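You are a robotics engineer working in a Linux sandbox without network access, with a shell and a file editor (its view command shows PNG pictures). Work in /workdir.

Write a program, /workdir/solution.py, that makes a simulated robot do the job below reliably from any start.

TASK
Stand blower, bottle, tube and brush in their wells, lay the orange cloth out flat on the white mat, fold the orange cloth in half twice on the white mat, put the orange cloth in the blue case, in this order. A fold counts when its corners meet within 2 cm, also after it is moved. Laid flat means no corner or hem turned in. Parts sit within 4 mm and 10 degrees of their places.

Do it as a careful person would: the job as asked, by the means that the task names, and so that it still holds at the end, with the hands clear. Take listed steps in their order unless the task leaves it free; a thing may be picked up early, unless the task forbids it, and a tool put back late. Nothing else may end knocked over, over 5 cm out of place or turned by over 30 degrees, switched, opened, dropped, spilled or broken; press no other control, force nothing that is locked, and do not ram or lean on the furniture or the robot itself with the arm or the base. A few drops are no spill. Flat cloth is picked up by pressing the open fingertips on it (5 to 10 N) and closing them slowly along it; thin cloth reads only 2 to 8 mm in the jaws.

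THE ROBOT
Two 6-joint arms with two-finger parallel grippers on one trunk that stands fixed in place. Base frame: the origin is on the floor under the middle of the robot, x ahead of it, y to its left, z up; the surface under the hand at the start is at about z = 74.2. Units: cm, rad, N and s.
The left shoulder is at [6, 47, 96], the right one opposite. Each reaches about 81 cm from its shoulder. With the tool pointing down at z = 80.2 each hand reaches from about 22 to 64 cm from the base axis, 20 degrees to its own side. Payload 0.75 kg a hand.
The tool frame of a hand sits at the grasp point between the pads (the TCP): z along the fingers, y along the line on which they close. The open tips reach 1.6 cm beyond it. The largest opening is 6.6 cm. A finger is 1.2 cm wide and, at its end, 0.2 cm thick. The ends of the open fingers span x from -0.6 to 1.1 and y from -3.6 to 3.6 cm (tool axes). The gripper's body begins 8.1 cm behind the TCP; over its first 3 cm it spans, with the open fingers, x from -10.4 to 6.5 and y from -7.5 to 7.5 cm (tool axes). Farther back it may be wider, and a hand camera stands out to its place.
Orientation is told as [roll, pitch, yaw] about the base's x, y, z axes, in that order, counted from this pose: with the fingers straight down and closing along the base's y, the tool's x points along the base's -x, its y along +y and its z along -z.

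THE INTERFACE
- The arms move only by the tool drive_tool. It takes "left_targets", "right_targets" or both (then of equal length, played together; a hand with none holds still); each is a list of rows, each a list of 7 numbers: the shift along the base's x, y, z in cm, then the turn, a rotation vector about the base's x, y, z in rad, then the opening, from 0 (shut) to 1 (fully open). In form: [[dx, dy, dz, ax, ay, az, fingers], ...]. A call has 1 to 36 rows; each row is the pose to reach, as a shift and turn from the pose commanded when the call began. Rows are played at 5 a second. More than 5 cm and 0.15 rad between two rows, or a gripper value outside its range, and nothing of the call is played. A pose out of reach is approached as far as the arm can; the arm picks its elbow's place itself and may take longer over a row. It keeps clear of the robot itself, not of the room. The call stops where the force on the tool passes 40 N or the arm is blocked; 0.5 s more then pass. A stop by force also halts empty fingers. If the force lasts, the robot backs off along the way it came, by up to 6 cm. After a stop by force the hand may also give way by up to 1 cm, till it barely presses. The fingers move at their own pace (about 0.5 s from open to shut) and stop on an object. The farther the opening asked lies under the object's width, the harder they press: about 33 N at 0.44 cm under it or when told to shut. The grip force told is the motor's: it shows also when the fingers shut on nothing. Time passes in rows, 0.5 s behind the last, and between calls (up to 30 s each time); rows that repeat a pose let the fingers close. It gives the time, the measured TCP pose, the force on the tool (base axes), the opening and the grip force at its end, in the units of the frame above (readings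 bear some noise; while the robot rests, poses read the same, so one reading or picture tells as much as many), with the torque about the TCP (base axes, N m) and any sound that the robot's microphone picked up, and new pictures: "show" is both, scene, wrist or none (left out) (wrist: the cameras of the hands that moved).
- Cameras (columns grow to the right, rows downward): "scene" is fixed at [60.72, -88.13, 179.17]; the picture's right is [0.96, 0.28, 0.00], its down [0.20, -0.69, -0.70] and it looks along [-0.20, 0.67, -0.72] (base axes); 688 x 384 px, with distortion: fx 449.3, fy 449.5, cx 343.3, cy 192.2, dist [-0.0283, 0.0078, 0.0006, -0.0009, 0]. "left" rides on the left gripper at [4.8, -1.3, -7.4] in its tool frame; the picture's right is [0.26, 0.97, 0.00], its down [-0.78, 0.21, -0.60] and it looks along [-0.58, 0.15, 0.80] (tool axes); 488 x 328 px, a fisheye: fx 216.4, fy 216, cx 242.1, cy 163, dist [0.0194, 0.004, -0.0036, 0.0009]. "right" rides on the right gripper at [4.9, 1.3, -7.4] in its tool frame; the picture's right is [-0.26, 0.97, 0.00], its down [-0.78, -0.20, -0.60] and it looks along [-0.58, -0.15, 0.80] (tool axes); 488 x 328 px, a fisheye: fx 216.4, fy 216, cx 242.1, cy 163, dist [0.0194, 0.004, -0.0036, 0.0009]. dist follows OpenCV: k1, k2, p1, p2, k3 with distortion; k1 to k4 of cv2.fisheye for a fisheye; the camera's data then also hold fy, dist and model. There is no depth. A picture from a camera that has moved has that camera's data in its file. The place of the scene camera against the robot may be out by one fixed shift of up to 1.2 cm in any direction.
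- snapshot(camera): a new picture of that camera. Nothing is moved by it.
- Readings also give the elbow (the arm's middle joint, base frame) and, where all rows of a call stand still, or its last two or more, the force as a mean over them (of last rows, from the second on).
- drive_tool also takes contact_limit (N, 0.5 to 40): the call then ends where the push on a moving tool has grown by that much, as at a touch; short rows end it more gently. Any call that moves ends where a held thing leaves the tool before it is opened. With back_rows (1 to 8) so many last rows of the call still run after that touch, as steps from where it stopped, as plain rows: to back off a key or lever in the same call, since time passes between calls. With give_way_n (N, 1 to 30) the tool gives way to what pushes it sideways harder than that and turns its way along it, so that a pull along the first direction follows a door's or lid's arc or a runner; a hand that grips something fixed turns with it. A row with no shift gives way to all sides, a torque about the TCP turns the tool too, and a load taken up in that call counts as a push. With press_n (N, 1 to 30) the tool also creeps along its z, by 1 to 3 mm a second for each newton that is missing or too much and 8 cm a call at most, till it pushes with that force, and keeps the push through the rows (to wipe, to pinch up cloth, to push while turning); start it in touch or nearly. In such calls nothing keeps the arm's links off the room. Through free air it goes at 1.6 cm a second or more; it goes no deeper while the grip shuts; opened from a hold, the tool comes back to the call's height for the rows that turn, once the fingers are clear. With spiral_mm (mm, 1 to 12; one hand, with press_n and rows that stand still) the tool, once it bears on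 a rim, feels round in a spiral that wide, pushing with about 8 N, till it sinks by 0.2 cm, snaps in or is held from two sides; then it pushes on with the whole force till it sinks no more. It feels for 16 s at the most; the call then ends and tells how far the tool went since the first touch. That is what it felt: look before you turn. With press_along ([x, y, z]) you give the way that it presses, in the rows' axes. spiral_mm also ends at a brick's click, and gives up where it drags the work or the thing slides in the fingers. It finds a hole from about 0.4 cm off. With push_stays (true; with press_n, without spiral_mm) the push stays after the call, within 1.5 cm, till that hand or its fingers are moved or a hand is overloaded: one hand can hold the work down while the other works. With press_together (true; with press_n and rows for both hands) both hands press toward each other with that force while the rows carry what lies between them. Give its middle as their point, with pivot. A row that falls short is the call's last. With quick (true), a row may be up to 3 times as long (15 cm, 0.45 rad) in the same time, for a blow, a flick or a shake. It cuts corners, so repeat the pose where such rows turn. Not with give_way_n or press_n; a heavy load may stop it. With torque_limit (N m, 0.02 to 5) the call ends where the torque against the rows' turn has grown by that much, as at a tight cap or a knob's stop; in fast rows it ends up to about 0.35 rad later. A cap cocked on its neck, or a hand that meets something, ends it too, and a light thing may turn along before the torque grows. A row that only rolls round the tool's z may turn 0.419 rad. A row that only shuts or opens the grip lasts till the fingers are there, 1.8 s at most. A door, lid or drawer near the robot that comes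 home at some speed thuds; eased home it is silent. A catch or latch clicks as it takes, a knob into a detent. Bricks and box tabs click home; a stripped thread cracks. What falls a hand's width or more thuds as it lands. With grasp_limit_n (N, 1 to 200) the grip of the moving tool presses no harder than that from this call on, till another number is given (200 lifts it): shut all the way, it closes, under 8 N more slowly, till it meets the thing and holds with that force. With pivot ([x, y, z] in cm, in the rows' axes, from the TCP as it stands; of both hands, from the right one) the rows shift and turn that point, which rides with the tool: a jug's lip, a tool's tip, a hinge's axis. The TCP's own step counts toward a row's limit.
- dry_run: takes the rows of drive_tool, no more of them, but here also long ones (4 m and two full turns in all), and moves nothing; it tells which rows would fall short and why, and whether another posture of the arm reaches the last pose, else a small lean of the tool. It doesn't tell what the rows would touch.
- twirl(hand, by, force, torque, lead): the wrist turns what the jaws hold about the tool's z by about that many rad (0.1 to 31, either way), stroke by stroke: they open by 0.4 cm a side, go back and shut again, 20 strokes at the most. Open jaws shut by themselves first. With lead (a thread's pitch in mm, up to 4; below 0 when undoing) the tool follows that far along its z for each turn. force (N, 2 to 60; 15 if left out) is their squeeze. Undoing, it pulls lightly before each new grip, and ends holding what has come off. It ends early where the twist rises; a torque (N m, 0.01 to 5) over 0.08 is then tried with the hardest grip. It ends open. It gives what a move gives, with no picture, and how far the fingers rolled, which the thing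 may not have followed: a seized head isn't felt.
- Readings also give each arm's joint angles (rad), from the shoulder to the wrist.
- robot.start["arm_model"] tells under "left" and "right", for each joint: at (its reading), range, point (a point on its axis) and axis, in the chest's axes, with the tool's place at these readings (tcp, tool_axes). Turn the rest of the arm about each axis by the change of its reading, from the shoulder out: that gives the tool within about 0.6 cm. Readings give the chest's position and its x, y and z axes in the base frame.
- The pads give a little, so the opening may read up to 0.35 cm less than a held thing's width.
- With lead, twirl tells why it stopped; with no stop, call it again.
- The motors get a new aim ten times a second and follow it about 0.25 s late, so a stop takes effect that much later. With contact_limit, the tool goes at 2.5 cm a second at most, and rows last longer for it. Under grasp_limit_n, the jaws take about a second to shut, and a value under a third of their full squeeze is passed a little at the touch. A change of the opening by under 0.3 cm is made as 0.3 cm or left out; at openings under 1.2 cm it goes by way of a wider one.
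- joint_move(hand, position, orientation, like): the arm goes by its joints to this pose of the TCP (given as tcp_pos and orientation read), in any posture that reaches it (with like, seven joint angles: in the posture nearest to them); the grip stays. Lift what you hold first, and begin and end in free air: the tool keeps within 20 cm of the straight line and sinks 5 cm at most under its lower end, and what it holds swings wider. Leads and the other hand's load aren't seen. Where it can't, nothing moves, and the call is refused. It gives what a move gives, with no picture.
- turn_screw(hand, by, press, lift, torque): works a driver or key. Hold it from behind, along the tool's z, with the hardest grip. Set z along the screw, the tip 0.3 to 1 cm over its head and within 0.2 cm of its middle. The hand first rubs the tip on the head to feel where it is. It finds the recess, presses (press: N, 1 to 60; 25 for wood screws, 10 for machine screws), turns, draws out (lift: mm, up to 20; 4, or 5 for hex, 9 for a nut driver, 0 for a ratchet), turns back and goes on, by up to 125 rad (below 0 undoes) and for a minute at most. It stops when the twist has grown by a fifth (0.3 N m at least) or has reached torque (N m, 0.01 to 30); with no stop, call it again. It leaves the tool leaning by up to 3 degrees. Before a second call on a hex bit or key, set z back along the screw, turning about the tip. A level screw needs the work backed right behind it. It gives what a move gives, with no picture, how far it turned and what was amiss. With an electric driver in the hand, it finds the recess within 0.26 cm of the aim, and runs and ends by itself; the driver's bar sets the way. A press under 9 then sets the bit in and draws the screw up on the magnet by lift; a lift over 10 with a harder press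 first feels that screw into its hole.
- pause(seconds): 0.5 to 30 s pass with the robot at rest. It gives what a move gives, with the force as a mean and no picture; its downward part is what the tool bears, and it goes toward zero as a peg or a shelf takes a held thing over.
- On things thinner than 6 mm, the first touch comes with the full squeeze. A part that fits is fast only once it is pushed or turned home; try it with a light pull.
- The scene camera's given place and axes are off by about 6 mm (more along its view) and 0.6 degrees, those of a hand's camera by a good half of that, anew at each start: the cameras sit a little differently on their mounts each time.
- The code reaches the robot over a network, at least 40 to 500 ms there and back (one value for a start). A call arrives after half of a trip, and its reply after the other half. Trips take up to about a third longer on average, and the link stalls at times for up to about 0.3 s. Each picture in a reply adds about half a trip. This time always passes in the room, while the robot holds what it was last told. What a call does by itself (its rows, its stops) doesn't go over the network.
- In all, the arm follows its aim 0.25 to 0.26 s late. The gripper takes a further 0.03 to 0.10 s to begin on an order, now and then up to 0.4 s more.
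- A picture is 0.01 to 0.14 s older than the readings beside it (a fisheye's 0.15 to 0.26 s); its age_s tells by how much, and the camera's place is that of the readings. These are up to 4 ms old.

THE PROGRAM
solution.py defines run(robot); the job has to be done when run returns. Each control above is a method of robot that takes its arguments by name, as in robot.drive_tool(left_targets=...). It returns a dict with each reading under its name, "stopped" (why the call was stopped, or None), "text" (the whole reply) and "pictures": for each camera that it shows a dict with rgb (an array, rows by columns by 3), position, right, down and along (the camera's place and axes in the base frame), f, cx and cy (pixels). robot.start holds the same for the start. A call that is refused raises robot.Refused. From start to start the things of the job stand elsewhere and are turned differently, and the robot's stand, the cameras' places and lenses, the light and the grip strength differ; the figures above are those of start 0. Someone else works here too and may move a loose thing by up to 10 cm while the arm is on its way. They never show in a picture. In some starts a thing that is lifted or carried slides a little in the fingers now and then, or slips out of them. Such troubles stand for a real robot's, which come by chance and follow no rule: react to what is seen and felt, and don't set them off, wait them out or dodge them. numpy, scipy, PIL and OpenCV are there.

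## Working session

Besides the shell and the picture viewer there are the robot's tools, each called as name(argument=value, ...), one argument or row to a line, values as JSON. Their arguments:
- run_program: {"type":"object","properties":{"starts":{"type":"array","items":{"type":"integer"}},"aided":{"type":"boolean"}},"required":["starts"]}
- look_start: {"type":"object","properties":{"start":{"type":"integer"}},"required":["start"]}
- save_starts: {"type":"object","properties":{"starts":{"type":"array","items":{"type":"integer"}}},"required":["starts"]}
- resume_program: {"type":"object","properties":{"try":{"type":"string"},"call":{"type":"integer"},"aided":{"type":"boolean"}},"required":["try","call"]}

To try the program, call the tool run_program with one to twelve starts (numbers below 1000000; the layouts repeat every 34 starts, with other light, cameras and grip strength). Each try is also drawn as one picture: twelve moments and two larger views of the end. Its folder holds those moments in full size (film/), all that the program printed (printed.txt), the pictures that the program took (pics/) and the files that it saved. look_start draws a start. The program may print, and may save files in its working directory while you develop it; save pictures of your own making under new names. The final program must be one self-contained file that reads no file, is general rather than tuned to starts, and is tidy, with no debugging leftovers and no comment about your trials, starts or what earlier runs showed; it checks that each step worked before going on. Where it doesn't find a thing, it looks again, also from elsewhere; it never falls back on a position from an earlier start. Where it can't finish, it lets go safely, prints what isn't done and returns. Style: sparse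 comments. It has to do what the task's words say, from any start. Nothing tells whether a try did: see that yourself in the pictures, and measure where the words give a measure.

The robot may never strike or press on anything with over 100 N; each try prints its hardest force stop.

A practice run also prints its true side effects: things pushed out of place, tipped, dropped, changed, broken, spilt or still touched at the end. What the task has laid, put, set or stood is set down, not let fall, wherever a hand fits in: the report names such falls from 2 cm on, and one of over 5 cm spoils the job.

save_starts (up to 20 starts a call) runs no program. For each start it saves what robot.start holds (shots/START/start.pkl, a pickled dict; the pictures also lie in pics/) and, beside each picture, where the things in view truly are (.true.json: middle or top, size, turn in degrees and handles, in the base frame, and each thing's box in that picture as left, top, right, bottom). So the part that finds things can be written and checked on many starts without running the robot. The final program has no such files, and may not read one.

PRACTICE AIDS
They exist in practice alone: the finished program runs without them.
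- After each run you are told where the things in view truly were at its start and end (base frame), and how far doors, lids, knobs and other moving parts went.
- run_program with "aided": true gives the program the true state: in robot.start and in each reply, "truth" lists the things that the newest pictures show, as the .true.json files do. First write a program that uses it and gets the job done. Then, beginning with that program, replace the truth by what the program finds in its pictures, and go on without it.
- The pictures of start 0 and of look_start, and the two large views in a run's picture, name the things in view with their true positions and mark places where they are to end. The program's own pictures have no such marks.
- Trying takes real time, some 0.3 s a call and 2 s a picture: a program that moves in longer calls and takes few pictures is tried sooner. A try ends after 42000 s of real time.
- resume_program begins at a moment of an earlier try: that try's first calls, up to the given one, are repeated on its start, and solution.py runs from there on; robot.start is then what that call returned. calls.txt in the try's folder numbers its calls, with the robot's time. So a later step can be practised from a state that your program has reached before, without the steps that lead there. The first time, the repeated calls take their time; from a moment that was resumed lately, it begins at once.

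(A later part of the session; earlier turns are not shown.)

```bash
cd /workdir && cat src/g_fold.py; cat build.sh src/z_run.py; cat ed.py
```

```text
# ---------------------------------------------------------------- folding the cloth and putting it away

# what the jaws read on two layers of cloth, and after how many bad grips the half is made anew
TWO_LAYERS, MISSES = (0.2, 0.325), 4


class Folded:
    """Places on a folded cloth, told from its near right corner: to the left, ahead and up."""

    def __init__(self, outline):
        self.near_right, self.far_right, self.far_left, self.near_left = outline.corners()
        self.across = unit(self.near_left - self.near_right)
        self.way = np.cross(self.across, UP)
        self.yaw = bearing(self.way)

    def point(self, left, ahead, z=0.0):
        return self.near_right + left * self.across + ahead * self.way + z * UP


class Folder(Spreader):
    def __init__(self, robot):
        super().__init__(robot)
        self.creased = False
        self.refolds = 0
        self.lead, self.fold_at = 0.0, None

    def holds_middle(self, arm, across):
        """Whether as much cloth lies before this hand's pinch as behind it."""
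        view, runs = self.look(arm), np.arange(7, 17, 0.1)
        lines = at_height(arm.tip, MAT_Z + 0.1) + np.multiply.outer([runs, -runs], np.cross(across, UP))
        ahead, behind = (runs * is_orange(sample(view.colours(), view.project(lines)))).max(1)
        log("  middle", ahead, behind); dump(dict(view=view, tip=arm.tip, across=across), "middle%03d" % self.ncalls[0])  #D
        return abs(ahead - behind - 0.3) < 1.4

    def first_fold(self, outline):
        """The cloth is hung from its middle line, which lines the halves up by itself, and is laid down towards the right."""
        near_right, far_right, far_left, near_left = outline.quad()
        middles = (near_left + far_left) / 2, (near_right + far_right) / 2
        across, way = unit(middles[0] - middles[1]), -self.mat.R[:, 1]
        grips = {arm: Grip(middle - 2 * arm.side * across, bearing(across) - arm.side * np.pi / 2, 4.0) for arm, middle in zip(self.arms, middles)}
        self.hover(grips)
        self.pinch(grips)
        if not all([self.holds_middle(arm, across) for arm in grips]):
            self.unpinch(grips)
            self.strokes[:4] = 0
            raise Lost("the pinch has missed the middle line")
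        first = (self.left.tip + self.right.tip) / 2
        end = (STAND_X + 22, -2.5, MAT_Z) + max(self.mat.centre[0] - 49.5, 0) * np.array([1, 0.3, 0])
        offsets = {arm: 0.98 * at_height(arm.tip - first, 0.0) for arm in grips}
        turn = wrap(bearing(way) + np.pi / 2 - bearing(across))
        self.cloth_at = end - 6 * way

        def along(*places, **options):
            self.draw({arm: [(at_height(point, MAT_Z + z) + rot(UP * share * turn) @ offsets[arm], grip.closing + share * turn)
                             for point, z, share in places] for arm, grip in grips.items()}, step=1.5, **options)

        along(*[(first + share * (end - 28 * way - first), 17.5, share) for share in np.linspace(0, 1, 9)], rest=6)
        tell(self, "hung")  #D
        # a shallow descent drags the hems, so that no corner gets tucked under
        along(*[(end - back * way, z, 1) for back, z in ((28, 15.5), (18, 11.5), (12, 9), (4, 4), (0, 1.1))])
        tell(self, "laid")  #D
        self.release(dict.fromkeys(grips, 3.5 * way))
        self.creased, self.misses, self.held_line, self.repeats = False, 0, end, 2

    def crease(self, outline):
        """The open fingertips press the first fold flat, place by place."""
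        half, arm = Folded(outline), self.right
        way = unit(half.far_right - half.near_right)
        grips = [Grip(half.point(0.9, 0) + ahead * way, bearing(way) + np.pi, 4.0) for ahead in (4, 11.3, 18.6, 25.5)]
        grips = [{arm: grip} for grip in grips if self.can_take(arm, grip)]
        for grip in grips:
            if grip is grips[0]:
                self.hover(grip)
            self.touch_down(grip, 9)
            self.lift_off(grip)
        tell(self, "HALF"); log("  creased", len(grips))  #D
        self.creased = True

    def off_place(self, outline):
        """The shift that brings a half or a quarter to where both hands can work on it, clear of the wells."""
        if outline.is_folded(2):
            return np.clip(outline.centre, (44, -1, MAT_Z), (47.5, 3, MAT_Z)) - outline.centre
        return (min(self.mat.centre[0] + 9, 48.5), max(self.mat.centre[1] - 7, 2), MAT_Z) - outline.centre

    def turn(self, outline):
        """Turns the half till its fold lies along the right side."""
        axis = heading(outline.long_bearing())
        turn, aside = -1.025 * bearing(axis) * UP, np.sign(bearing(axis)) * np.cross(axis, UP)
        shift = (max(self.mat.centre[0] - 10, 41), max(self.mat.centre[1] - 4, 3), MAT_Z) - outline.centre
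        self.shove({arm: [outline.centre + share * (shift + (0, y, 0)) + arm.side * rot(share * turn) @ ((radius + share) * axis + lead * aside)
                          for share in np.linspace(0, 1, 20)] for arm in self.arms}
                   for y, (radius, lead) in itertools.product((0, 2, -2, 4), ((11, 5), (9.5, 3.5))))

    def slide(self, outline):
        """Draws the cloth into place by its leading part."""
        shift = self.off_place(outline)
        ahead = outline.centre + np.outer(np.linspace(8, 0, 9), unit(shift))
        self.shove({arm: np.linspace(point, point + shift, min(int(norm(shift) / 0.6) + 3, 30))}
                   for point in ahead[outline.depth(ahead) > 2] for arm in self.arms)

    def corner_near(self, arm, point, outward, within):
        """The cloth's outermost corner about this point, as a hand at work sees it."""
        view, grid = self.look(arm), Grid(point, within, 0.08)
        cloth = grid.xy[ndimage.binary_opening(is_orange(grid.draw(view, view.colours(), MAT_Z + 0.2)), iterations=2)]
        if not len(cloth):
            raise Lost("the cloth's corner is not in sight")
        reach = cloth @ outward[:2]
        return at_height(cloth[reach > reach.max() - 0.3].mean(0), MAT_Z) + 0.2 * outward

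    def shut_from_above(self, arm, pose_for, opening):
        """Shuts the hand while the lower finger keeps its place; pose_for gives a pose for its height and the opening."""
        poses = [pose_for(0.8 - 0.5 * share, share * opening) for share in np.linspace(1, 0, 7)[1:]]
        self.follow({arm: poses}, {arm: 0.0}, rest=3, grasp_limit_n=200)

    def back_out(self, arm, pose_for, depth):
        """Opens the hand and draws it from under the cloth; pose_for gives a pose for its depth, its height and the opening."""
        self.go(arm, pose_for(depth, 0.4, 3.0), grip=3.0 / FULL_OPEN, step=0.4)
        self.go(arm, pose_for(-2, 0.6, 3.0), pose_for(-3, 6, 3.0), step=0.8)

    def take_end(self, half):
        """The right hand lifts the closed corner of the near end. There the left one gets a finger under both layers
        and runs it along to the loose corners."""
        def under(along, depth, z=0.3, opening=5.5, askew=0.0):
            return left.on_lower_finger(half.point(along, depth, z), half.yaw - 0.35 - 0.25 * askew, 0.8 + 0.05 * askew, opening, 0.7 * askew)

        left, right = self.arms
        grip = Grip(half.point(1.4, 0.8), half.yaw + np.pi, 3.6, 1.8 * half.way, 0.6 * half.across, -0.06)
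        self.hover({right: grip}, {left: under(16, 0, 4)})
        self.pinch({right: grip}, press=5, squeeze=200, within=0.45)
        tell(self, "pinched")  #D
        high, low = (right.hand(at_height(right.tip, MAT_Z) + shift, grip.closing, grip.lean)
                     for shift in (4.4 * UP + 0.8 * half.across + 0.3 * half.way, 2.2 * UP))
        self.move({right: [high], left: [under(3.5, -2, 5, askew=1)]}, {left: 5.5 / FULL_OPEN}, step=1.5)
        near(self, "before", left)  #D
        self.go(left, under(2.5, -0.5, 1.0, askew=1), under(2.0, 2.8, askew=1), step=0.8)
        near(self, "in", left)  #D
        self.go(left, under(6.0, 2.3, askew=0.7), step=0.8)
        self.move({right: [low], left: [under(norm(half.near_left - half.near_right) - 5.5, 1.9)]}, step=0.6, rest=2)
        tell(self, "mid")  #D
        along = (self.corner_near(left, half.near_left, unit(half.across - half.way), 4) - half.near_right) @ half.across - 1.7
        self.go(left, under(along, 1.9), step=0.6)
        self.shut_from_above(left, lambda z, opening: under(along, 1.9, z, opening), 5.5)
        tell(self, "shut"); near(self, "shut", left); log("  along", along)  #D
        too_few, too_many = left.opening < TWO_LAYERS[0], left.opening > TWO_LAYERS[1]
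        if too_few or too_many:
            self.misses += MISSES if too_many else 1
            self.back_out(left, lambda depth, z, opening: under(along, depth, z, opening), 1.9)
            self.unpinch({right: grip})
            raise Lost("the loose corners don't lie flat between the fingers")

    def drag_for(self, half, grip):
        """How far to draw the half back and aside, so that the right hand gets to the far end and keeps clear of the wells."""
        def merit(drag):
            poses = [self.right.hand(half.far_right + drag + (x, 2.5, 1.5), grip.closing, grip.lean) for x in (-5, 0)]
            gap = min(hand_gap(pose, grip.width, self.obstacles()) for pose in poses)
            return min(gap, 3) - 8 * max(np.arccos(-poses[1][1][2, 2]) - 0.75, 0) - 0.1 * norm(drag - (-7.7, 1.7, 0))

        return max((np.array([-back, aside, 0]) for back in np.arange(3, half.near_right[0] - 22.5) for aside in range(7)), key=merit)

    def second_fold(self, outline):
        """The near end is drawn back till both hands reach the far one, and is laid on that."""
        def carry(places, **options):
            self.draw({arm: [(middle + arm.side * span / 2 * line, grip.closing) for middle, line in places] for arm, grip in grips.items()},
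                      leans={arm: grip.lean for arm, grip in grips.items()}, **options)

        half, (way, across, _) = Folded(outline), self.mat.R.T
        self.take_end(half)
        span, first = (self.left.tip - self.right.tip) @ half.across, at_height((self.left.tip + self.right.tip) / 2, MAT_Z)
        lean = 0.5 + 0.037 * max(11.4 - span, 0)
        grips = {arm: Grip(arm.tip, self.mat.yaw + (1 - arm.side) * np.pi / 2, 3.5, lean=-lean * arm.side * across) for arm in self.arms}
        drag = self.drag_for(half, grips[self.right])
        leans = np.outer((0.3, np.clip(1.2 - 0.08 * span, 0.3, 0.55)), -across - 0.45 * way), [0.6 * across] * 2
        self.move({arm: [arm.hand(first + shift + arm.side * span / 2 * across + 3 * UP, grips[arm].closing, lean) for shift, lean in zip((0, drag), both)]
                   for arm, both in zip(self.arms, leans)}, step=1.5)
        log("  span", span)  #D
        tell(self, "back"); held_log(self); near(self, "back", self.left); near(self, "back", self.right)  #D
        carry([(first + drag + run * way + z * UP, across) for run, z in ((5, 7.5), (9, 8.5), (13, 8))], step=1.2)
        tell(self, "top_")  #D
        far_left, far_right = (self.corner_near(arm, corner + drag - 1.2 * way, unit(way + arm.side * across), 5)
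                               for arm, corner in zip(self.arms, (half.far_left, half.far_right)))
        log("  seen", self.mat.local(far_left), self.mat.local(far_right))  #D
        across = unit(far_left - far_right)
        way = np.cross(across, UP)
        last, line = far_left - (1.8 + span / 2) * across + (self.lead - 3.5) * way, across - 0.4 / span * way
        self.cloth_at, self.fold_at = last - 3.5 * way, far_left - SIDE / 2 * way
        carry([(last - 0.4 * way + 3.3 * UP, line), (last + 1.7 * UP, line)], step=1.0)
        tell(self, "down_")  #D
        self.shed(grips, {arm: last + arm.side * span / 2 * line + 1.7 * UP for arm in grips}, way, 3)
        tell(self, "FOLDED")  #D
        self.creased, self.misses = False, 0

    def gapes(self, outline):
        """Whether the uppermost of the quarter's four loose corners stands too far above the others."""
        arm, corner = self.right, outline.corners()[2]
        pose = self.viewpoint(arm, corner, 7, 0.57 - bearing(corner - arm.shoulder), 3.7, 0.4)
        self.take_turn(arm)
        rise = self.rises_from({arm: pose}, [corner])[0]
        self.go(arm, arm.raised(arm.pose, 8), step=3)
        return rise > 0.95 + 0.4 * self.creased + 0.05 * self.refolds

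    def iron_stack(self, outline):
        quarter, self.creased = Folded(outline), True
        self.iron(self.left, quarter.far_left - 1.2 * quarter.way, quarter.across, 4.2, 8)

    def unfold(self, outline):
        self.refolds += 1
        self.spread_once(outline)

    def aim_anew(self, outline):
        """Spreads a quarter whose halves differ in length; the next second fold makes up for that."""
        fell_short = (self.fold_at - outline.quad()[3]) @ self.mat.R[:, 0] > 0
        self.lead = np.clip(self.lead + (0.5 if fell_short else -0.5), -1, 1)
        log("  lead", self.lead)  #D
        self.spread_once(outline)

    def shed(self, grips, points, way, sweep):
        """The front finger opens and lets the held hem fall forward, then the rear one slides out over it."""
        def paths(stages):
            return {arm: [arm.on_rear_finger(points[arm] + run * way + 0.65 * min(run, 1) * UP, grip.closing, grip.lean, share * grip.width, way)
                          for run, share in stages] for arm, grip in grips.items()}

        shares = np.linspace(0.2, 1, 5)
        self.follow(paths([(0, share) for share in shares]), {arm: grip.width / FULL_OPEN for arm, grip in grips.items()}, grasp_limit_n=200)
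        self.follow(paths([(share * sweep, 1) for share in shares]))
        self.lift_off(grips)

    def in_case(self, outline):
        """Whether the cloth lies between the walls; a corner may touch one."""
        beyond = np.abs(self.case.local(outline.points)[:, :2]).max(1) - Case.HALF
        return beyond.max() < 0.9 and np.mean(beyond > 0) < 0.1

    def take_spine(self, quarter):
        """The left hand holds the cloth down while the right one works a finger in under the second fold."""
        def under(along, depth, z, opening=4.0):
            return right.on_lower_finger(quarter.point(along, depth, z), max(quarter.yaw, 0) + 0.2, 0.85, opening)

        left, right = self.arms
        pin = {left: Grip(quarter.point(8, 10), quarter.yaw + np.pi / 4, 0.0, lean=-0.5 * quarter.across)}
        track = np.array([(1, -0.4), (11, 1.2), (7.3, 2.2)])
        self.hover(pin, {right: under(*track[0], 4)})
        self.touch_down(pin, 5)
        self.go(right, under(*track[0], 2.5), grip=4.0 / FULL_OPEN)
        self.go(right, under(*track[0], 0.5), step=1)
        self.land([right], 2)
        near(self, "down", right)  #D
        for start, end in zip(track, track[1:]):
            z = right.tip[2] + 2.0 * right.slope - MAT_Z
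            places = np.linspace(start, end, int(norm(end - start) / 0.6) + 2)[1:]
            self.follow({right: [under(*place, z) for place in places]}, press_n=2, press_along=[0, 0, -1])
            tell(self, "slid"); near(self, "slid", right)  #D
        self.shut_from_above(right, lambda z, opening: under(*track[-1], z, opening), 4.0)
        tell(self, "spine"); near(self, "shut", right)  #D
        whole = right.opening > 0.33
        if not whole:
            self.back_out(right, lambda *place: under(track[-1, 0], *place), track[-1, 1])
        self.lift_off(pin)
        self.park(left)
        if not whole:
            self.misses += 1
            raise Lost("a layer has stayed on the mat")

    def stow(self, outline):
        """The cloth is drawn round by its fold, like a trailer, and in over the case's wall."""
        def tow(places, step):
            poses = [arm.on_lower_finger(self.case.point(x, y, Case.FLOOR + z), self.case.yaw + yaw, pitch, 0.0) for x, y, z, yaw, pitch in places]
            if self.go(arm, *poses, step=step) or arm.opening < 0.04:
                raise Lost("the cloth has slipped")

        arm = self.right
        self.take_spine(Folded(outline))
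        rough = Case.guess(self.scene(), self.mat)
        log("  case off", rough and rough.place - self.case.place)  #D
        if rough and norm(rough.centre - self.case.centre) > 2:
            self.place_case(rough)
        x, y = self.case.local(arm.tip)[:2]
        tow([(x - 4, y - 1, 2, 0.5, 0.6), (0.9 * x - 5.5, y - 5, 3, 1.0, 0.3), (0.5 * x - 5, y - 11, 4, 1.5, 0.2), (-1, 15, 7.5, 1.52, 0.2)], 1.2)
        tell(self, "turned"); wide(self, "turned", arm)  #D
        self.cloth_at = self.case.point(0, 0, Case.FLOOR)
        tow([(0.8, y, z, 1.52, 0) for y, z in ((7, 7.5), (3.5, 5.5), (-1.5, 3), (-3.5, 1))], 1.1)
        tell(self, "in")  #D
        last = self.case.point(0.8, -3.5, Case.FLOOR + 1)
        self.shed({arm: Grip(last, arm.closing, 3.0)}, {arm: last}, -self.case.R[:, 1], 2)
        tell(self, "STOWED")  #D
#!/bin/bash
# usage: build.sh [experiment.py]
cd /workdir
if [ -n "$1" ]; then cat src/[a-y]_*.py dev.py "$1" > solution.py; else cat src/[a-z]_*.py | grep -v "#D$" > solution.py; fi
cat src/[a-y]_*.py dev.py > lib.py
python3 -c "import ast;ast.parse(open('solution.py').read())"


def run(robot):
    job = Job(robot)
    try:
        job.calibrate()
        job.pack_items()
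        job.pack_cloth()
        job.park(*job.arms)
    except (Trouble, ValueError, IndexError) as trouble:
        print(f"Stopped: {trouble}. Not done: {'; '.join(job.undone()) or 'nothing'}.")
        try:
            job.let_go_of_all()
        except Trouble as further:
            print(f"The hands could not be cleared: {further}.")
def path(f): return '/workdir/'+(f if f.endswith('.py') else f'src/{f}.py')
def sub(f,a,b,n=1):
    f=path(f); s=open(f).read(); assert s.count(a)==n,(f,a,s.count(a)); open(f,'w').write(s.replace(a,b))
def cut(f,a,b,new):
    f=path(f); s=open(f).read(); i=s.index(a); j=s.index(b,i) if b else len(s); open(f,'w').write(s[:i]+new+s[j:])
```

```bash
cd /workdir && cat dev.py; ls *.py | tr '\n' ' '; grep -n "^class \|^def \|    def " src/a_core.py src/b_survey.py src/c_things.py | cut -c1-150
```

```text
import pickle, time, os, glob
np.set_printoptions(suppress=True, linewidth=200, precision=2)
def state_of(c):
    d={k:v for k,v in c.__dict__.items() if k not in ('robot','left','right','arms','reading','holder','outline','packed')}; d['npacked']=[i.name for i in c.packed]
    a=[{k:v for k,v in arm.__dict__.items() if k not in ('rig','sightings','finger_edges')} for arm in c.arms]
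    return d,a,{k:v for k,v in c.reading.items() if k!='pictures'}
class U(pickle.Unpickler):
    def find_class(self,m,n):
        return globals()[n] if n in globals() and isinstance(globals()[n],type) else super().find_class(m,n)
def plain(o):
    if isinstance(o,dict): return {k:plain(v) for k,v in o.items()}
    if isinstance(o,(list,tuple)): return type(o)(plain(v) for v in o)
    if type(o).__module__==__name__: return {'__cls':type(o).__name__,**plain(o.__dict__)}
    return o
def unplain(o):
    if isinstance(o,dict):
        d={k:unplain(v) for k,v in o.items()}
        if '__cls' in d:
            x=object.__new__(globals()[d.pop('__cls')]); x.__dict__.update(d); return x
        return d
    if isinstance(o,(list,tuple)): return type(o)(unplain(v) for v in o)
    return o
def dump(o,name): pickle.dump(plain(o),open(name+'.pkl','wb'))
def load(name): return unplain(pickle.load(open(name if name.endswith('.pkl') else name+'.pkl','rb')))
def checkpoint(c,name):
    dump(state_of(c),name); print('CHECKPOINT',name,'t',c.reading['t'],flush=True)
def restore(cls,robot,name):
    d,a,rd=load(name)
    c=object.__new__(cls); c.__dict__.update(d); c.robot=robot
    c.reading={**rd,**(robot.start if robot else {})}
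    c.arms=[]
    for x in a:
        arm=object.__new__(Arm); arm.__dict__.update(x); arm.rig=c; arm.sightings=[]; arm.finger_edges=None; c.arms.append(arm)
    c.arms=tuple(c.arms); c.left,c.right=c.arms
    c.packed=[i for i in c.items if i.name in d.get('npacked',[p.name for p in d.get('packed',[])])]; c.holder=c.outline=None; c.pinches=np.zeros(4); c.cloth_state='x'
    if len(c.packed)==4: c.heap=c.heap[:0]
    if c.case and len(c.case.place)==3: c.case=Case(*c.case.place)
    return c
def truth(c,name):
    return next((t for t in c.reading.get('truth',[]) if name in t['name']),None)
def sheet(ims,name,cols=3,scale=1):
    ims=[np.nan_to_num(i).clip(0,255).astype(np.uint8) for i in ims]
    ims=[cv2.cvtColor(i,8) if i.ndim==2 else i for i in ims]
    H=max(i.shape[0] for i in ims); W=max(i.shape[1] for i in ims)
    ims=[cv2.copyMakeBorder(i,0,H-i.shape[0],0,W-i.shape[1],0) for i in ims]
    while len(ims)%cols: ims.append(ims[0]*0)
    im=np.vstack([np.hstack(ims[i:i+cols]) for i in range(0,len(ims),cols)])
    if scale!=1: im=cv2.resize(im,None,fx=scale,fy=scale,interpolation=cv2.INTER_AREA if scale<1 else cv2.INTER_CUBIC)
    cv2.imwrite(name,im[:,:,::-1])
def log(*a):
    print(*[str(x).replace('np.float64','').replace('array','') if not isinstance(x,float) else round(x,2) for x in a],file=open('log.txt','a'),flush=True)
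def ct(c):
    t=truth(c,'cloth')
    return t and f"own {t['own_corners']} open {t['lies_open']} top {t['top_z']}"
class Exp:
    def __init__(s,robot,name):
        s.c=c=restore(Job if 'Job' in globals() else Folder,robot,name); c.__dict__.setdefault('misses',0); c.stale=c.repeats=0; c.held_line=np.zeros(3); c.strokes=np.zeros(6); c.refolds=0; c.lead=0.; c.rises=np.zeros(4); c.wary=True; c.laid=None; s.ims=[]; s.t=time.time()
        for a in c.arms: a.grip=1.0 if a.opening>6.3 else 0.0 if a.opening<1 else a.opening/6.6
    def snap(s,*a,tag=''):
        c=s.c
        for x in a:
            v=c.scene() if x is None else c.look(x); im=v.rgb
            if x is None:
                u=v.project(c.mat.point(0,0,12)).astype(int); x0=int(np.clip(u[0]-122,0,688-244)); y0=int(np.clip(u[1]-82,0,384-164))
                im=cv2.resize(im[y0:y0+164,x0:x0+244],None,fx=2,fy=2,interpolation=cv2.INTER_CUBIC)
            im=im.copy(); cv2.putText(im,f'{len(s.ims)} {tag}',(5,20),0,.6,(255,255,0),2); s.ims.append(im)
        log(len(s.ims)-1,tag,c.reading['t'],round(time.time()-s.t),ct(c),c.left.opening,c.right.opening)
        sheet(s.ims,'sheet.png',4,.8)
        return v
    def own(s): return np.array(truth(s.c,'cloth')['own_corners'])
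def pinch(c,goals,width=4.0,force=4,z=MAT_Z,hover=6,rows=6):
    def at(a,h):
        p,R=goals[a]; return at_height(p,z+h)-R@TIP,R
    c.move({a:[at(a,hover)] for a in goals},{a:width/6.6 for a in goals})
    c.move({a:[at(a,0.8)] for a in goals},step=1.5); c.settle({a:at(a,0.8) for a in goals},.2,1)
    for a in goals:
        for k in range(4):
            z0=a.tip[2]
            r=c.call('drive_tool',**{a.name+'_targets':[[0]*6+[a.grip]]*5},press_n=force,press_along=[0,0,-1])
            log('  pressed',a.tip,r[a.name+'_contact_force'],r['stopped'],r['t'])
            if z0-a.tip[2]<0.08 and k or a.tip[2]<z+.35: break
        r=c.call('drive_tool',**{a.name+'_targets':[[0]*6+[float(g)] for g in np.r_[np.linspace(a.grip,0,rows+1)[1:],0]]},press_n=force,press_along=[0,0,-1])
        a.grip=0; a.play[1:3]=1
        log('  closed',a.tip,r[a.name+'_contact_force'],r['stopped'],a.opening,r['t'],ct(c))
def held(c,x,z,half,turn,y=0):
    # turn: +45deg = far corner bisector, 0 = along x, -45deg = near corner bisector
    return {a:(c.mat.point(x,y+a.side*half,z),(0 if a.side>0 else np.pi)+a.side*turn) for a in c.arms}
def run2(c,*ws,**k): return c.trace({a:[w[a] for w in ws] for a in c.arms},**k)
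def forces(c): return c.reading['left_contact_force'],c.reading['right_contact_force']
def lay(e,near=-15.5):
    c=e.c; L,R=c.arms
    c.move({a:[(a.pose[0]+6*UP,a.pose[1])] for a in c.arms})
    h=min(10,norm(L.tip-R.tip)/2)
    run2(c,held(c,-2,22,h,.2),held(c,0,33,9.5,0))
    run2(c,held(c,0,33,10.7,0),step=.4)
    r=run2(c,held(c,0,33,16,0),contact_limit=5,step=.4)
    d=norm(L.tip-R.tip); log('stretch',r,d,forces(c)); h=d/2-.5
    run2(c,held(c,6,33,h,0)); e.snap(None); log(forces(c))
    r=run2(c,held(c,near+30,30,h,0),held(c,near+27,25.5,h,0),held(c,near+14,13,h,-.2),held(c,near+3,3,h,-.7),held(c,near,.8,h,-.78),step=2)
    log(r,forces(c),L.tip,R.tip); e.snap(None,L,R)
    c.fingers({L:.3,R:.3},3); e.snap(L,R)
    run2(c,held(c,near-3,.8,h+3,-.78),held(c,near-3,8,h+3,-.78),step=1)
    c.move({a:[(c.mat.point(-10,a.side*14,24),attitude(-a.side*.9,-.1))] for a in c.arms},{L:1,R:1}); e.snap(None,L,R)
def reach_pinch(c,a,p,yaw):
    for t in np.arange(0,.9,.1):
        A=attitude(yaw,t)
        if a.inverse(at_height(p,MAT_Z-.5)-A@TIP+1.5*heading(yaw),A) is not None: log('tilt',t); return p,A
def pinch2(c,goals,force=4,z=MAT_Z,rows=7,keep=1.0):
    # goals: arm -> (outer finger point, outward bearing, closing bearing, width)
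    def at(a,h):
        p,out,cl,w=goals[a]; return at_height(p-keep*w/2*heading(out),z+h),cl
    def pose(a,h):
        p,cl=at(a,h); yaw=cl-np.pi/2
        for t in np.arange(0,.9,.05):
            A=attitude(yaw,t); wr=at(a,0)[0]-A@TIP-20*A[:,2]
            if norm(wr-a.shoulder)<EASY_REACH: break
        return p-A@TIP,A
    c.move({a:[pose(a,6)] for a in goals},{a:goals[a][3]/6.6 for a in goals})
    c.move({a:[pose(a,0.8)] for a in goals},step=1.5); c.settle({a:pose(a,0.8) for a in goals},.15,2)
    log(' aim',[a.tip-at(a,.8)[0] for a in goals])
    for k in range(4):
        z0={a:a.tip[2] for a in goals}
        r=c.call('drive_tool',**{a.name+'_targets':[[0]*6+[a.grip]]*5 for a in goals},press_n=force,press_along=[0,0,-1])
        log('  pressed',[a.tip-at(a,0)[0] for a in goals],forces(c),r['stopped'],r['t'])
        if all(z0[a]-a.tip[2]<0.08 and k or a.tip[2]<z+.35 for a in goals): break
    r=c.call('drive_tool',**{a.name+'_targets':[[*map(float,-keep*s*goals[a][3]/2*heading(goals[a][1])),0,0,0,float(a.grip*(1-s))] for s in np.r_[np.linspace(0,1,rows+1)[1:],1]] for a in goals},press_n=force,press_along=[0,0,-1])
    for a in goals: a.grip=0; a.play[1:3]=1
    log('  closed',[a.tip for a in goals],forces(c),r['stopped'],[a.opening for a in goals],r['t'],ct(c))
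def overview(e,tag=''):
    c=e.c
    c.move({a:[(c.mat.point(-10,a.side*15,24),attitude(-a.side*.9,-.1))] for a in c.arms},{a:1 for a in c.arms}); e.snap(None,*c.arms,tag=tag)
def slope(a): return np.degrees(a.pose[1][2,1])
def press(c,arms,rows,force):
    return c.call('drive_tool',**{a.name+'_targets':rows[a] for a in arms},press_n=force,press_along=[0,0,-1])
def pinch3(c,a,p,cl,w,force=4,bias=0,fix=True,rows=7):
    def pose(h):
        A=attitude(cl-np.pi/2); A=rot(A[:,0]*-np.radians(bias))@A; return at_height(p,MAT_Z+h)-A@TIP,A
    c.go(a,pose(4),grip=w/6.6); c.go(a,pose(.8),step=1.5); s=[slope(a)]
    for k in range(4):
        z0=a.tip[2]; press(c,[a],{a:[[0]*6+[a.grip]]*4},force); s.append(slope(a))
        if z0-a.tip[2]<0.08 and k or a.tip[2]<MAT_Z+.35: break
    for k in range(3 if fix else 0):
        if abs(slope(a)-bias)<.25: break
        R=a.pose[1]; turn=R[:,0]*np.radians(slope(a)-bias)*np.sign(-R[2,2]); shift=R@TIP-rot(turn)@R@TIP
        press(c,[a],{a:[[*map(float,shift),*map(float,turn),a.grip]]*3},force); s.append(slope(a))
    o0=np.array(truth(c,'cloth')['own_corners']); t0=c.reading['t']; z=a.tip[2]; f=c.reading[a.name+'_contact_force']; tq=c.reading[a.name+'_torque']
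    r=press(c,[a],{a:[[0]*6+[float(a.grip*(1-s))] for s in np.r_[np.linspace(0,1,rows+1)[1:],1]]},force); a.grip=0; a.play[1:3]=1
    o1=np.array(truth(c,'cloth')['own_corners'])
    log(a.name,'w',w,'F',force,'slopes',np.array(s),round(slope(a),2),'z',round(z,2),f,tq,'OPEN',a.opening,'dt',round(r['t']-t0,1),'moved',((o1-o0)@heading(cl)))
def unpinch(c,a,w,force=3):
    press(c,[a],{a:[[0]*6+[float(w/6.6*s)] for s in np.r_[np.linspace(0,1,5)[1:],1]]},force); a.grip=w/6.6
    c.go(a,(a.pose[0]+4*UP,a.pose[1]))
def tr(c,item,foot):
    t=truth(c,item.name)
    if not t or not hasattr(c,'off'): return ''
    return f"T{(np.array(t['centre'])+c.off-foot-UP*item.top/2)} {t['tilt']}"
import traceback
def record(cls,robot,body):
    c=cls(robot) if isinstance(cls,type) else cls; c0=Rig.look; shots=[]
    def look(self,arm):
        v=c0(self,arm); v.truth=self.reading.get('truth'); v.t=self.reading['t']; shots.append(v); return v
    Rig.look=look
    call0=Rig.call; n=[0]
    def call(self,tool,**k):
        r=call0(self,tool,**k); n[0]+=1
        m=truth(self,'mat')
        if m and self.mat is not None and hasattr(self,'calibrated') and not hasattr(self,'off'): self.off=self.mat.centre-m['top']
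        if r.get('stopped') and 'contact_limit' not in k: log('STOP',n[0],r['stopped'])
        return r
    Rig.call=call; Rig.ncalls=n
    f0=Rig.follow
    def follow(self,paths,*a,**k):
        if len(getattr(self,'packed',[]))==4:
            B=self.obstacles(); who=[f.name for f in traceback.extract_stack()[-5:-1]]
            if self.right in paths:
                g=min((norm((p+HAND_BALLS[:,:3]@R.T)[:,None]-B[:,:3])-HAND_BALLS[:,3:]-B[:,3]).min() for p,R in paths[self.right])
                if g<2: log('NEAR items',float(g),*who)
            N=len(next(iter(paths.values()))); P={a:paths.get(a,[a.pose]*N) for a in self.arms}
            g=min(arms_gap({a:P[a][i] for a in P}) for i in range(N))
            if g<.5: log('NEAR arms',float(g),*who)
        return f0(self,paths,*a,**k)
    Rig.follow=follow
    try: body(c)
    except Exception as ex:
        log('FAILED',c.reading['t'],traceback.format_exc()[-600:]); print('FAILED',repr(ex))
    dump(shots,'shots')
def overlay(v,it,f,axis=UP,h=None,size=380):
    R=axes_about(axis); P,O,C=it.outline((v.p-f)@R); P=f+P@R.T; ok,px,n=v.edges(P,O@R.T,C,3); uv=v.project(P)
    m=(uv.max(0)+uv.min(0))/2; h=h or max(25,np.ptp(uv,axis=0).max()*.6); S=size/2/h
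    im=cv2.warpAffine(v.rgb,np.array([[S,0,-S*(m[0]-h)],[0,S,-S*(m[1]-h)]],float),(size,size),flags=cv2.INTER_CUBIC)
    for u,o,p in zip(uv,ok,px):
        cv2.circle(im,tuple(map(int,(u-m+h)*S)),1,(0,0,255) if o else (255,0,0),-1)
        if o: cv2.circle(im,tuple(map(int,(p-m+h)*S)),1,(255,255,0),-1)
    return im
NOTES=[]
def note(c,o):
    t=truth(c,'cloth'); own=np.array(t['own_corners'])+getattr(c,'off',0) if t else None
    NOTES.append(dict(views=o.views,centre=o.centre,own=own,t=c.reading['t'],open=t and t['lies_open'],top=t and t['top_z'],mat=c.mat))
    dump(NOTES[-1],'note%02d'%(len(NOTES)-1))
    log('SEEN',len(NOTES)-1,c.reading['t'],'area',round(o.area),o.whole,t and (t['lies_open'],t['top_z']),
        ' '.join(f"{i}:{v.score:.2f}"+('*%d'%norm(own-v.point).argmin() if t and norm(own-v.point).min()<1.2 else '') for i,v in enumerate(o.vertices)))
def draw_note(n,k=0,size=420,half=27,o=None,label=''):
    o=o or Outline(n['views'],n['centre']); g=Grid(o.centre,half,2*half/size); v=o.views[k]
    im=np.nan_to_num(g.draw(v,v.rgb.astype(np.float32),MAT_Z+.1)).clip(0,255).astype(np.uint8)[::-1,::-1].copy()
    px=lambda p: tuple(int(x) for x in (size-g.cell(p))[::-1])
    for p in o.points[::3]: cv2.circle(im,px(p),0,(0,0,255),-1)
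    for i,x in enumerate(o.vertices):
        cv2.putText(im,f'{i}:{x.score:.1f}',tuple(np.add(px(x.point+2.2*x.outward),(-14,4)).tolist()),0,.42,(0,0,160),1)
    if n['own'] is not None:
        for i,p in enumerate(n['own']): cv2.circle(im,px(p),5,(0,255,255),1)
    cv2.putText(im,f"{label} {n['open']}",(4,16),0,.55,(255,0,255),2)
    return im
SNAPS=[]
def snap(c,tag,*arms):
    for x in (None,)+arms:
        v=c.scene() if x is None else c.look(x); im=v.rgb
        if x is None:
            u=v.project(c.mat.point(0,0,8)).astype(int); x0=int(np.clip(u[0]-122,0,688-244)); y0=int(np.clip(u[1]-82,0,384-164))
            im=cv2.resize(im[y0:y0+164,x0:x0+244],None,fx=2,fy=2,interpolation=cv2.INTER_CUBIC)
        im=im.copy(); cv2.putText(im,f'{len(NOTES)} {tag}',(5,20),0,.6,(255,255,0),2); SNAPS.append(im)
    sheet(SNAPS,"sheet.png",5,.65)
def HOOK(*a): pass
def zoom(c,tag,p,half=60):
    v=c.scene(); u=v.project(p).astype(int); im=cv2.copyMakeBorder(v.rgb,half,half,half,half,0)[u[1]:u[1]+2*half,u[0]:u[0]+2*half]
    im=cv2.resize(im,(328,328),interpolation=cv2.INTER_CUBIC); cv2.putText(im,f'{len(NOTES)} {tag}',(5,20),0,.6,(255,255,0),2); SNAPS.append(im); sheet(SNAPS,"sheet.png",5,.65)
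STEP=2.0
def lay_exp(robot,variants,far=1,name='029_start3'):
    e=Exp(robot,f'/workdir/runs/{name}/packed')
    def body(c):
        global STEP
        c.cloth_at=c.mat.point(-2,0)
        for far,kind,how,STEP in variants:
            o=c.see_cloth()
            a,b=[max(o.vertices,key=lambda v:(v.point-o.centre)@[far,s,0]) for s in (1,-1)]
            cg=c.corner_grips
            if kind=='side': c.corner_grips=lambda arm,o,v,t:cg(arm,o,v,np.array([-far,0,0.]))
            plan=c.lay_plan(o,a,b); c.__dict__.pop('corner_grips',0)
            log('lay',far,kind,how,[g.rank for g in plan[0].values()])
            try: c.lay(*plan,True,how)
            except Lost as ex: log('LOST',ex); c.drop_safely()
        c.see_cloth()
    record(e.c,robot,body)
INSET=(2,3)
def pairs(c):
    if not truth(c,'cloth'): return None
    o=np.array(truth(c,'cloth')['own_corners']); return np.array([norm(o[i]-o[j]) for i,j in ((0,1),(1,2),(2,3),(3,0),(0,2),(1,3))])
< truncated lines 249-393 >
...ess,grasp_limit_n=200)
    log(' half',arm.opening,arm.tip[2]-MAT_Z,arm.force,(cc(c)-o0)[:,1])
    if stop>0:
        if rise:
            c.trace({arm:[(arm.tip+rise*UP,g.closing)]},step=1); log(' risen',arm.tip[2]-MAT_Z,arm.force,(cc(c)-o0)[:,1])
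        c.fingers({arm:0.0},rows=2)
    c.call('pause',seconds=1.0)
    log(' shut',arm.opening,arm.tip[2]-MAT_Z,arm.force,(cc(c)-o0)[:,1]); tiny(c,f'shut {arm.opening}',arm)
    return o0
def topview(c,arm,p,tag,n=8):
    v=c.look_at(arm,p,24); g=Grid(p,13,26/196); im=np.nan_to_num(g.draw(v,v.rgb.astype(np.float32),MAT_Z+.3)).clip(0,255).astype(np.uint8)[::-1,::-1].copy()
    SNAPS.append(im); sheet(SNAPS,'sheet.png',n,1)
def wide(c,tag,arm,n=6):
    im=c.look(arm).rgb[0:250,90:400]; im=cv2.resize(im,(260,210),interpolation=cv2.INTER_AREA); cv2.putText(im,tag,(3,14),0,.45,(0,0,255),1); SNAPS.append(im); sheet(SNAPS,'sheet.png',n,1)
def snap(c,tag,*arms):
    v=c.scene(); t=truth(c,'cloth'); p=np.array(t['centre']) if t else c.cloth_at
    u=v.project(p).astype(int); im=cv2.copyMakeBorder(v.rgb,100,100,100,100,0)[u[1]+45:u[1]+150,u[0]+35:u[0]+165]
    im=cv2.resize(im,(260,210),interpolation=cv2.INTER_CUBIC); cv2.putText(im,f'{len(NOTES)} {tag}',(5,20),0,.6,(255,255,0),2); SNAPS.append(im); sheet(SNAPS,"sheet.png",6,1)
    for a in arms: wide(c,tag,a)
V={}
def side(c,arm,p,tag,yaw=-np.pi/2,n=6,dist=6,h=4):
    eye(c,arm,p,yaw,dist,h,.6); c.call('pause',seconds=.5); v=c.look(arm); u=v.project(p).astype(int)
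    im=cv2.copyMakeBorder(v.rgb,150,150,150,150,0)[u[1]+150-45:u[1]+150+65,u[0]+150-95:u[0]+150+95]; im=cv2.resize(im[::-1,::-1],(260,150),interpolation=cv2.INTER_CUBIC)
    cv2.putText(im,tag,(3,14),0,.45,(0,0,255),1); SNAPS.append(im); sheet(SNAPS,'sheet.png',n,1); rel(c,tag)
    c.go(arm,(arm.pose[0]+7*UP,arm.pose[1]),step=3)
def hands(c,tag,n=6):
    for a in c.arms:
        im=c.look(a).rgb[40:240,120:370][::-1,::-1]; im=cv2.resize(im,(260,210),interpolation=cv2.INTER_CUBIC); cv2.putText(im,a.name[0]+' '+tag,(3,14),0,.45,(0,0,255),1); SNAPS.append(im)
    sheet(SNAPS,'sheet.png',n,1)
def top(c,tag,h=37,half=20):
    o=c.see_cloth(h); log('   shape',o.sides(),*o.dents()); rel(c,tag); SNAPS.append(draw_note(NOTES[-1],0,210,half,o,label=tag)); sheet(SNAPS,'sheet.png',6); return o
def glide(c,routes,grips=None,step=1.5,rest=1,**k):
    routes={a:[a.pose]+list(r) for a,r in routes.items()}; paths={a:[] for a in routes}
    for leg in range(len(next(iter(routes.values())))-1):
        n=int(max(max(norm(r[leg+1][0]-r[leg][0])/step,norm(rotvec(r[leg+1][1]@r[leg][1].T))/.09) for r in routes.values()))+1
        for a,r in routes.items():
            (p,R),(q,S)=r[leg:leg+2]; p=p+R@TIP; q=q+S@TIP
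            for s in np.linspace(0,1,n+1)[1:]:
                T=rot(s*rotvec(S@R.T))@R; paths[a].append((p+s*(q-p)-T@TIP,T))
    return c.follow(paths,grips,rest,**k)
def relu(c,tag,u):
    if not truth(c,'cloth'): return
    o=cc(c); m=o.mean(0); v=np.cross(UP,u)
    log(f'{tag:8}',' '.join(f'{i}:({(p-m)@u:.1f} {(p-m)@v:.1f} {p[2]-MAT_Z:.1f})' for i,p in enumerate(o)),'max',round(float(pairs(c).max()),1),[a.opening for a in c.arms],'top',truth(c,'cloth')['top_z'])
def tell(c,tag):
    if not truth(c,'cloth'): return log(f'  {tag:8}',[a.opening for a in c.arms])
    o=c.mat.centre
    log(f'  {tag:8}',' '.join('%d:(%.1f %.1f %.1f)'%(i,*p) for i,p in enumerate(cc(c)-o)),'max',round(float(pairs(c).max()),1),[a.opening for a in c.arms],'R (%.1f %.1f %.1f)'%tuple(c.right.tip-o),'L (%.1f %.1f %.1f)'%tuple(c.left.tip-o),'top',truth(c,'cloth')['top_z'],(b:=truth(c,'blower')) and b['centre'][:2])
def corner_note(c,view,grid,p):
    im=cv2.resize(np.nan_to_num(grid.draw(view,view.colours(),MAT_Z+.15)).clip(0,255).astype(np.uint8)[::-1,::-1],(210,210)); px=lambda q: tuple(int(x) for x in (210-grid.cell(q)*210/grid.shape[0])[::-1])
    cv2.circle(im,px(p),3,(0,0,255),-1); log('  corner',c.mat.local(p))
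    for q in cc(c) if truth(c,'cloth') else []:
        if q[2]<MAT_Z+1: cv2.circle(im,px(q),4,(0,255,255),1)
    SNAPS.append(im)
def held_truly(c):
    if not truth(c,'cloth'): return ''
    o=cc(c); o=o[np.argsort(norm(o-c.right.tip))[:2]]; return ((o-c.right.tip)@c.right.pose[1]).ravel()
def near(c,tag,a):
    v=c.look(a); x=145 if a.side>0 else 120
    im=cv2.resize(v.rgb[20:198,x:x+221][::-1,::-1],(260,210),interpolation=cv2.INTER_CUBIC); im=(255*(im/255.)**.7).astype(np.uint8); im=cv2.addWeighted(im,1.8,cv2.GaussianBlur(im,(0,0),6),-.8,0)
    cv2.putText(im,f'{a.name[0]} {tag} {v.opening}',(3,204),0,.45,(0,0,255),1); SNAPS.append(im); sheet(SNAPS,'sheet.png',6,1)
def staged(c,G,press,sq,marks=(.65,.35,0),rows=3,arms=None):
    for m in marks:
        for _ in range(2):
            R={}
            for a,g in G.items():
                gap=a.opening; to=m*g.width
                R[a]=[(s*(gap-to)/g.width*g.drift,(gap+s*(to-gap))/6.6) for s in np.r_[np.linspace(0,1,rows+1)[1:],1]]
            if not c.bear_down(R,press,grasp_limit_n=sq): break
        if m==0: c.call('pause',seconds=.5)
        tell(c,f'at {m}')
        for a in G if arms is None else arms: near(c,'',a)
def trail(a,F,g,w,way,pitch=0):
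    tip=F+w/2*way
    for _ in range(3):
        p,R=a.hand(tip,g.closing,g.lean+pitch*way); tip=F+w/2*R[:,1]*np.sign(R[:,1]@way)
    return tip-R@TIP,R
def corners_of(o):
    Q=o.quad(); out=[]
    for q,a,b in zip(Q,np.roll(Q,1,0),np.roll(Q,-1,0)):
        u,v=unit(q-a),unit(q-b); P=o.points[norm(o.points-q)<3.5]-q
        out.append(q+np.percentile(P@u,80)*u+np.percentile(P@v,80)*v)
    return np.array(out)
def held_log(c):
    if not truth(c,'cloth'): return
    L=c.left; o=cc(c); o=o[np.argsort(norm(o-L.tip))[:2]]; H=(o-L.tip)@L.pose[1]; log('  HELD',H.ravel(),'apart',norm(H[0]-H[1]),L.opening)
def peek(c,arm,p,yaw,h=9,back=1.5,tag=''):
    pose=c.viewpoint(arm,p,h,wrap(yaw-bearing(p-arm.shoulder)),back,V.get('dip',.45))
    if pose is None: log('no view',tag,yaw); return
    c.take_turn(arm); c.rise(arm,84); c.go(arm,arm.raised(pose,5),pose,grip=1.0,step=3,rest=2); v=c.look(arm); u=v.project(p).astype(int)
    im=cv2.copyMakeBorder(v.rgb,100,100,100,100,0)[u[1]+50:u[1]+155,u[0]+35:u[0]+165][::-1,::-1]; im=cv2.resize(im,(260*2,210*2),interpolation=cv2.INTER_CUBIC)
    if truth(c,'cloth'):
        for q in v.project(cc(c)): cv2.circle(im,tuple(int(x) for x in 4*(u+(64.5,54.5)-q)),4,(0,255,255),1)
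    cv2.putText(im,f'{tag} {yaw:.1f}',(5,20),0,.6,(0,0,255),2); BIG.append(im); sheet(BIG,"big.png",3,1); log('peek tip z',arm.tip[2]); return v
BIG=[]

def rise_note(c,view,corner,rise):
    t=cc(c) if truth(c,'cloth') else None; z=[] if t is None else (t-corner)[norm(t-corner)<5]
    log('RISE',c.mat.local(corner),float(rise),'true',*z); RISES.append(dict(view=view,corner=corner,own=z)); dump(RISES,'rises')
RISES=[]
def close_note(c,o,folds):
    if folds!=2 or not 170<o.area<270: return
    inside=c.in_case(o); q=o.quad(); arm=c.right if inside else c.left
    p=at_height(cc(c).mean(0),MAT_Z) if truth(c,'cloth') else q[2]; views=[]
    for swing in (0.5,-0.5):
        pose=c.viewpoint(arm,p,16 if inside else 13,swing,0.15,0.2)
        if pose is None: continue
        c.take_turn(arm); c.go(arm,arm.raised(pose,3),pose,grip=1.0,step=3,rest=2); views.append(c.look(arm))
    c.rise(arm)
    dump(dict(views=o.views,centre=o.centre,low=views,own=cc(c) if truth(c,'cloth') else None,mat=c.mat,inside=inside),'close%03d'%c.ncalls[0])

def _cell(self, xy):
    return (np.asarray(xy)[..., :2] - self.origin) / self.step
Grid.cell=_cell
both.py cal1.py cal2.py cam0.py chain.py chk.py cloth.py corner.py dev.py e1.py e10.py e11.py e12.py e13.py e14.py e15.py e16.py e17.py e18.py e19.py e2.py e20.py e21.py e22.py e23.py e24.py e25.py e26.py e27.py e28.py e29.py e3.py e30.py e300.py e301.py e31.py e32.py e33.py e34.py e35.py e36.py e37.py e38.py e39.py e4.py e40.py e41.py e42.py e43.py e44.py e45.py e46.py e47.py e48.py e49.py e5.py e50.py e51.py e52.py e53.py e54.py e55.py e56.py e57.py e58.py e59.py e6.py e60.py e61.py e62.py e63.py e64.py e65.py e66.py e67.py e68.py e69.py e7.py e70.py e71.py e72.py e73.py e74.py e75.py e76.py e77.py e78.py e79.py e8.py e80.py e81.py e82.py e83.py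 e9.py ed.py f2log.py f2pics.py final_286.py final_290.py final_291.py flat.py fold1.py fromflat.py full.py half.py hlog.py kin0.py lib.py m2.py many.py mont.py multi.py notes.py p1.py q.py q2.py rebuild.py rest.py rise.py solution.py steps.py t.py t10.py t11.py t12.py t13.py t14.py t15.py t16.py t17.py t2.py t20.py t21.py t22.py t23.py t24.py t25.py t26.py t3.py t30.py t31.py t32.py t33.py t34.py t35.py t36.py t37.py t38.py t39.py t4.py t40.py t41.py t42.py t43.py t44.py t45.py t46.py t47.py t48.py t49.py t5.py t50.py t51.py t52.py t53.py t54.py t55.py t56.py t57.py t6.py t7.py t8.py t9.py tops.py toq.py w2.py w3.py z10.py z11.py z12.py z13.py z14.py z15.py z16.py z17.py z18.py z19.py z2.py z3.py z4.py z5.py z6.py z7.py z8.py z9.py zlog.py src/a_core.py:23:class Trouble(Exception):
src/a_core.py:27:class OutOfReach(Trouble):
src/a_core.py:33:def rot(vector):
src/a_core.py:37:def rotvec(matrix):
src/a_core.py:41:def orthonormal(matrix):
src/a_core.py:46:def norm(v):
src/a_core.py:50:def unit(v):
src/a_core.py:55:def at_height(xy, z):
src/a_core.py:60:def heading(angle):
src/a_core.py:64:def bearing(v):
src/a_core.py:68:def cross(a, b):
src/a_core.py:72:def wrap(angle, period=2 * np.pi):
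src/a_core.py:76:def attitude(yaw, tilt=0.0, roll=0.0):
src/a_core.py:81:def sample(image, uv):
src/a_core.py:88:def peak(profile, score=None):
src/a_core.py:108:def tint(rgb):
src/a_core.py:113:def likeness(rgb):
src/a_core.py:121:class View:
src/a_core.py:124:    def __init__(self, picture):
src/a_core.py:135:    def placed(self, p, R):
src/a_core.py:140:    def project(self, points):
src/a_core.py:155:    def rays(self, uv):
src/a_core.py:171:    def on_plane(self, uv, z):
src/a_core.py:175:    def colours(self, blur=0.7):
src/a_core.py:181:    def across(self, points, tangents, reach):
src/a_core.py:189:    def edges(self, points, outward, colours, reach):
src/a_core.py:204:def greenness(rgb):
src/a_core.py:208:class Grid:
src/a_core.py:211:    def __init__(self, centre, half, step):
src/a_core.py:218:    def draw(self, view, image, z):
src/a_core.py:224:class Mat:
src/a_core.py:225:    def __init__(self, centre, yaw):
src/a_core.py:233:    def point(self, x, y, z=0.0):
src/a_core.py:236:    def local(self, points):
src/a_core.py:239:    def ground(self, points):
src/a_core.py:242:    def on_table(self, points, margin=0.0):
src/a_core.py:247:    def find(cls, views):
src/a_core.py:270:    def edges_in(self, view, reach):
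src/a_core.py:282:    def trued(self, view):
src/a_core.py:293:    def white_in(self, view):
src/a_core.py:300:def finger_outline():
src/a_core.py:316:class Arm:
src/a_core.py:323:    def __init__(self, rig, name):
src/a_core.py:347:    def q(self):
src/a_core.py:351:    def opening(self):
src/a_core.py:355:    def pose(self):
src/a_core.py:359:    def tip(self):
src/a_core.py:364:    def closing(self):
src/a_core.py:368:    def slope(self):
src/a_core.py:372:    def force(self):
src/a_core.py:375:    def forward(self, q, errors=None):
src/a_core.py:389:    def nominal(self, q):
src/a_core.py:392:    def inverse(self, p, R, q=None, slack=False):
src/a_core.py:410:    def leaning(self, tip, closing, leans):
src/a_core.py:422:    def hand(self, tip, closing, lean=np.zeros(3)):
src/a_core.py:427:    def radial_hand(self, tip):
src/a_core.py:430:    def level_hand(self, tip, closing, lean=np.zeros(3)):
src/a_core.py:437:    def on_lower_finger(self, point, yaw, pitch, opening, roll=0.0):
src/a_core.py:442:    def on_rear_finger(self, point, closing, lean, opening, way):
src/a_core.py:450:    def reach(self, pose):
src/a_core.py:455:    def raised(self, pose, height, reach=EASY_REACH):
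src/a_core.py:460:    def reaches(self, *poses):
src/a_core.py:464:    def camera(self, p, R, errors=None):
src/a_core.py:468:    def view(self, reading):
src/a_core.py:484:    def corrected(self, view, errors=None):
src/a_core.py:492:    def fit(self, scale):
src/a_core.py:493:        def misses(e):
src/a_core.py:511:    def calibrate(self, views, mat):
src/a_core.py:537:    def lead(self, q, play):
src/a_core.py:543:    def sweep(self, start, end, shares):
src/a_core.py:557:    def passes(self, start, end):
src/a_core.py:560:    def rows(self, poses, grips, pace=1):
src/a_core.py:578:class Rig:
src/a_core.py:581:    def __init__(self, robot):
src/a_core.py:589:    def call(self, tool, **arguments):
src/a_core.py:597:    def look(self, arm):
src/a_core.py:600:    def scene(self, reply=None):
src/a_core.py:605:    def follow(self, paths, grips=None, rest=1, **options):
src/a_core.py:629:    def move(self, routes, grips=None, step=2.5, rest=1, **options):
src/a_core.py:631:        def rows_for(arm, leg):
src/a_core.py:644:    def trace(self, routes, grips=None, step=2.0, rest=1, leans=None, **options):
src/a_core.py:664:    def go(self, arm, *poses, grip=None, **options):
src/a_core.py:667:    def lower(self, arm, pose, heights, **options):
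src/a_core.py:674:    def fingers(self, grips, rows=2, **options):
src/b_survey.py:5:class Cell(Rig):
src/b_survey.py:8:    def __init__(self, robot):
src/b_survey.py:12:    def home(self, arm):
src/b_survey.py:16:    def park(self, *arms):
src/b_survey.py:19:    def radial(self, arm, p, tilt=0.0, roll=0.0):
src/b_survey.py:22:    def find_mat(self):
src/b_survey.py:36:    def calibration_views(self, arm, plan):
src/b_survey.py:48:    def calibrate(self):
src/b_survey.py:69:    def calibrate_scene(self):
src/b_survey.py:74:        def moved(x):
src/c_things.py:5:def axes_about(axis):
src/c_things.py:10:class Item:
src/c_things.py:13:    def __init__(self, name, parts, hold, squeeze):
src/c_things.py:22:    def upright(self):
src/c_things.py:25:    def radius(self, h):
src/c_things.py:28:    def colour(self, h):
src/c_things.py:32:    def spheres(self):
src/c_things.py:36:    def shown(self, points, eye):
src/c_things.py:42:    def outline(self, eye):
src/c_things.py:61:    def guess(self, view, mat, level, axes):
src/c_things.py:88:    def match(self, views, foot, axis, freedom, reaches=(7, 3, 1.5), squash=np.eye(3)):
src/c_things.py:92:        def pose(x):
src/c_things.py:97:        def misses(x):
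src/c_things.py:113:    def is_marked(self, view, foot, axis):
src/c_things.py:121:    def find(self, views, mat, ground, fallen=False):
src/c_things.py:141:class Case:
src/c_things.py:149:    def __init__(self, x, y, yaw, rise=0.0):
src/c_things.py:153:    def point(self, x, y, z):
src/c_things.py:156:    def local(self, points):
src/c_things.py:159:    def well(self, item):
src/c_things.py:162:    def gap(self, points):
src/c_things.py:167:    def spheres(self):
src/c_things.py:174:    def guess(cls, view, mat):
src/c_things.py:190:    def matched(self, view, names):
src/c_things.py:206:            def misses(x, start=case):
src/c_things.py:217:def kit():
```

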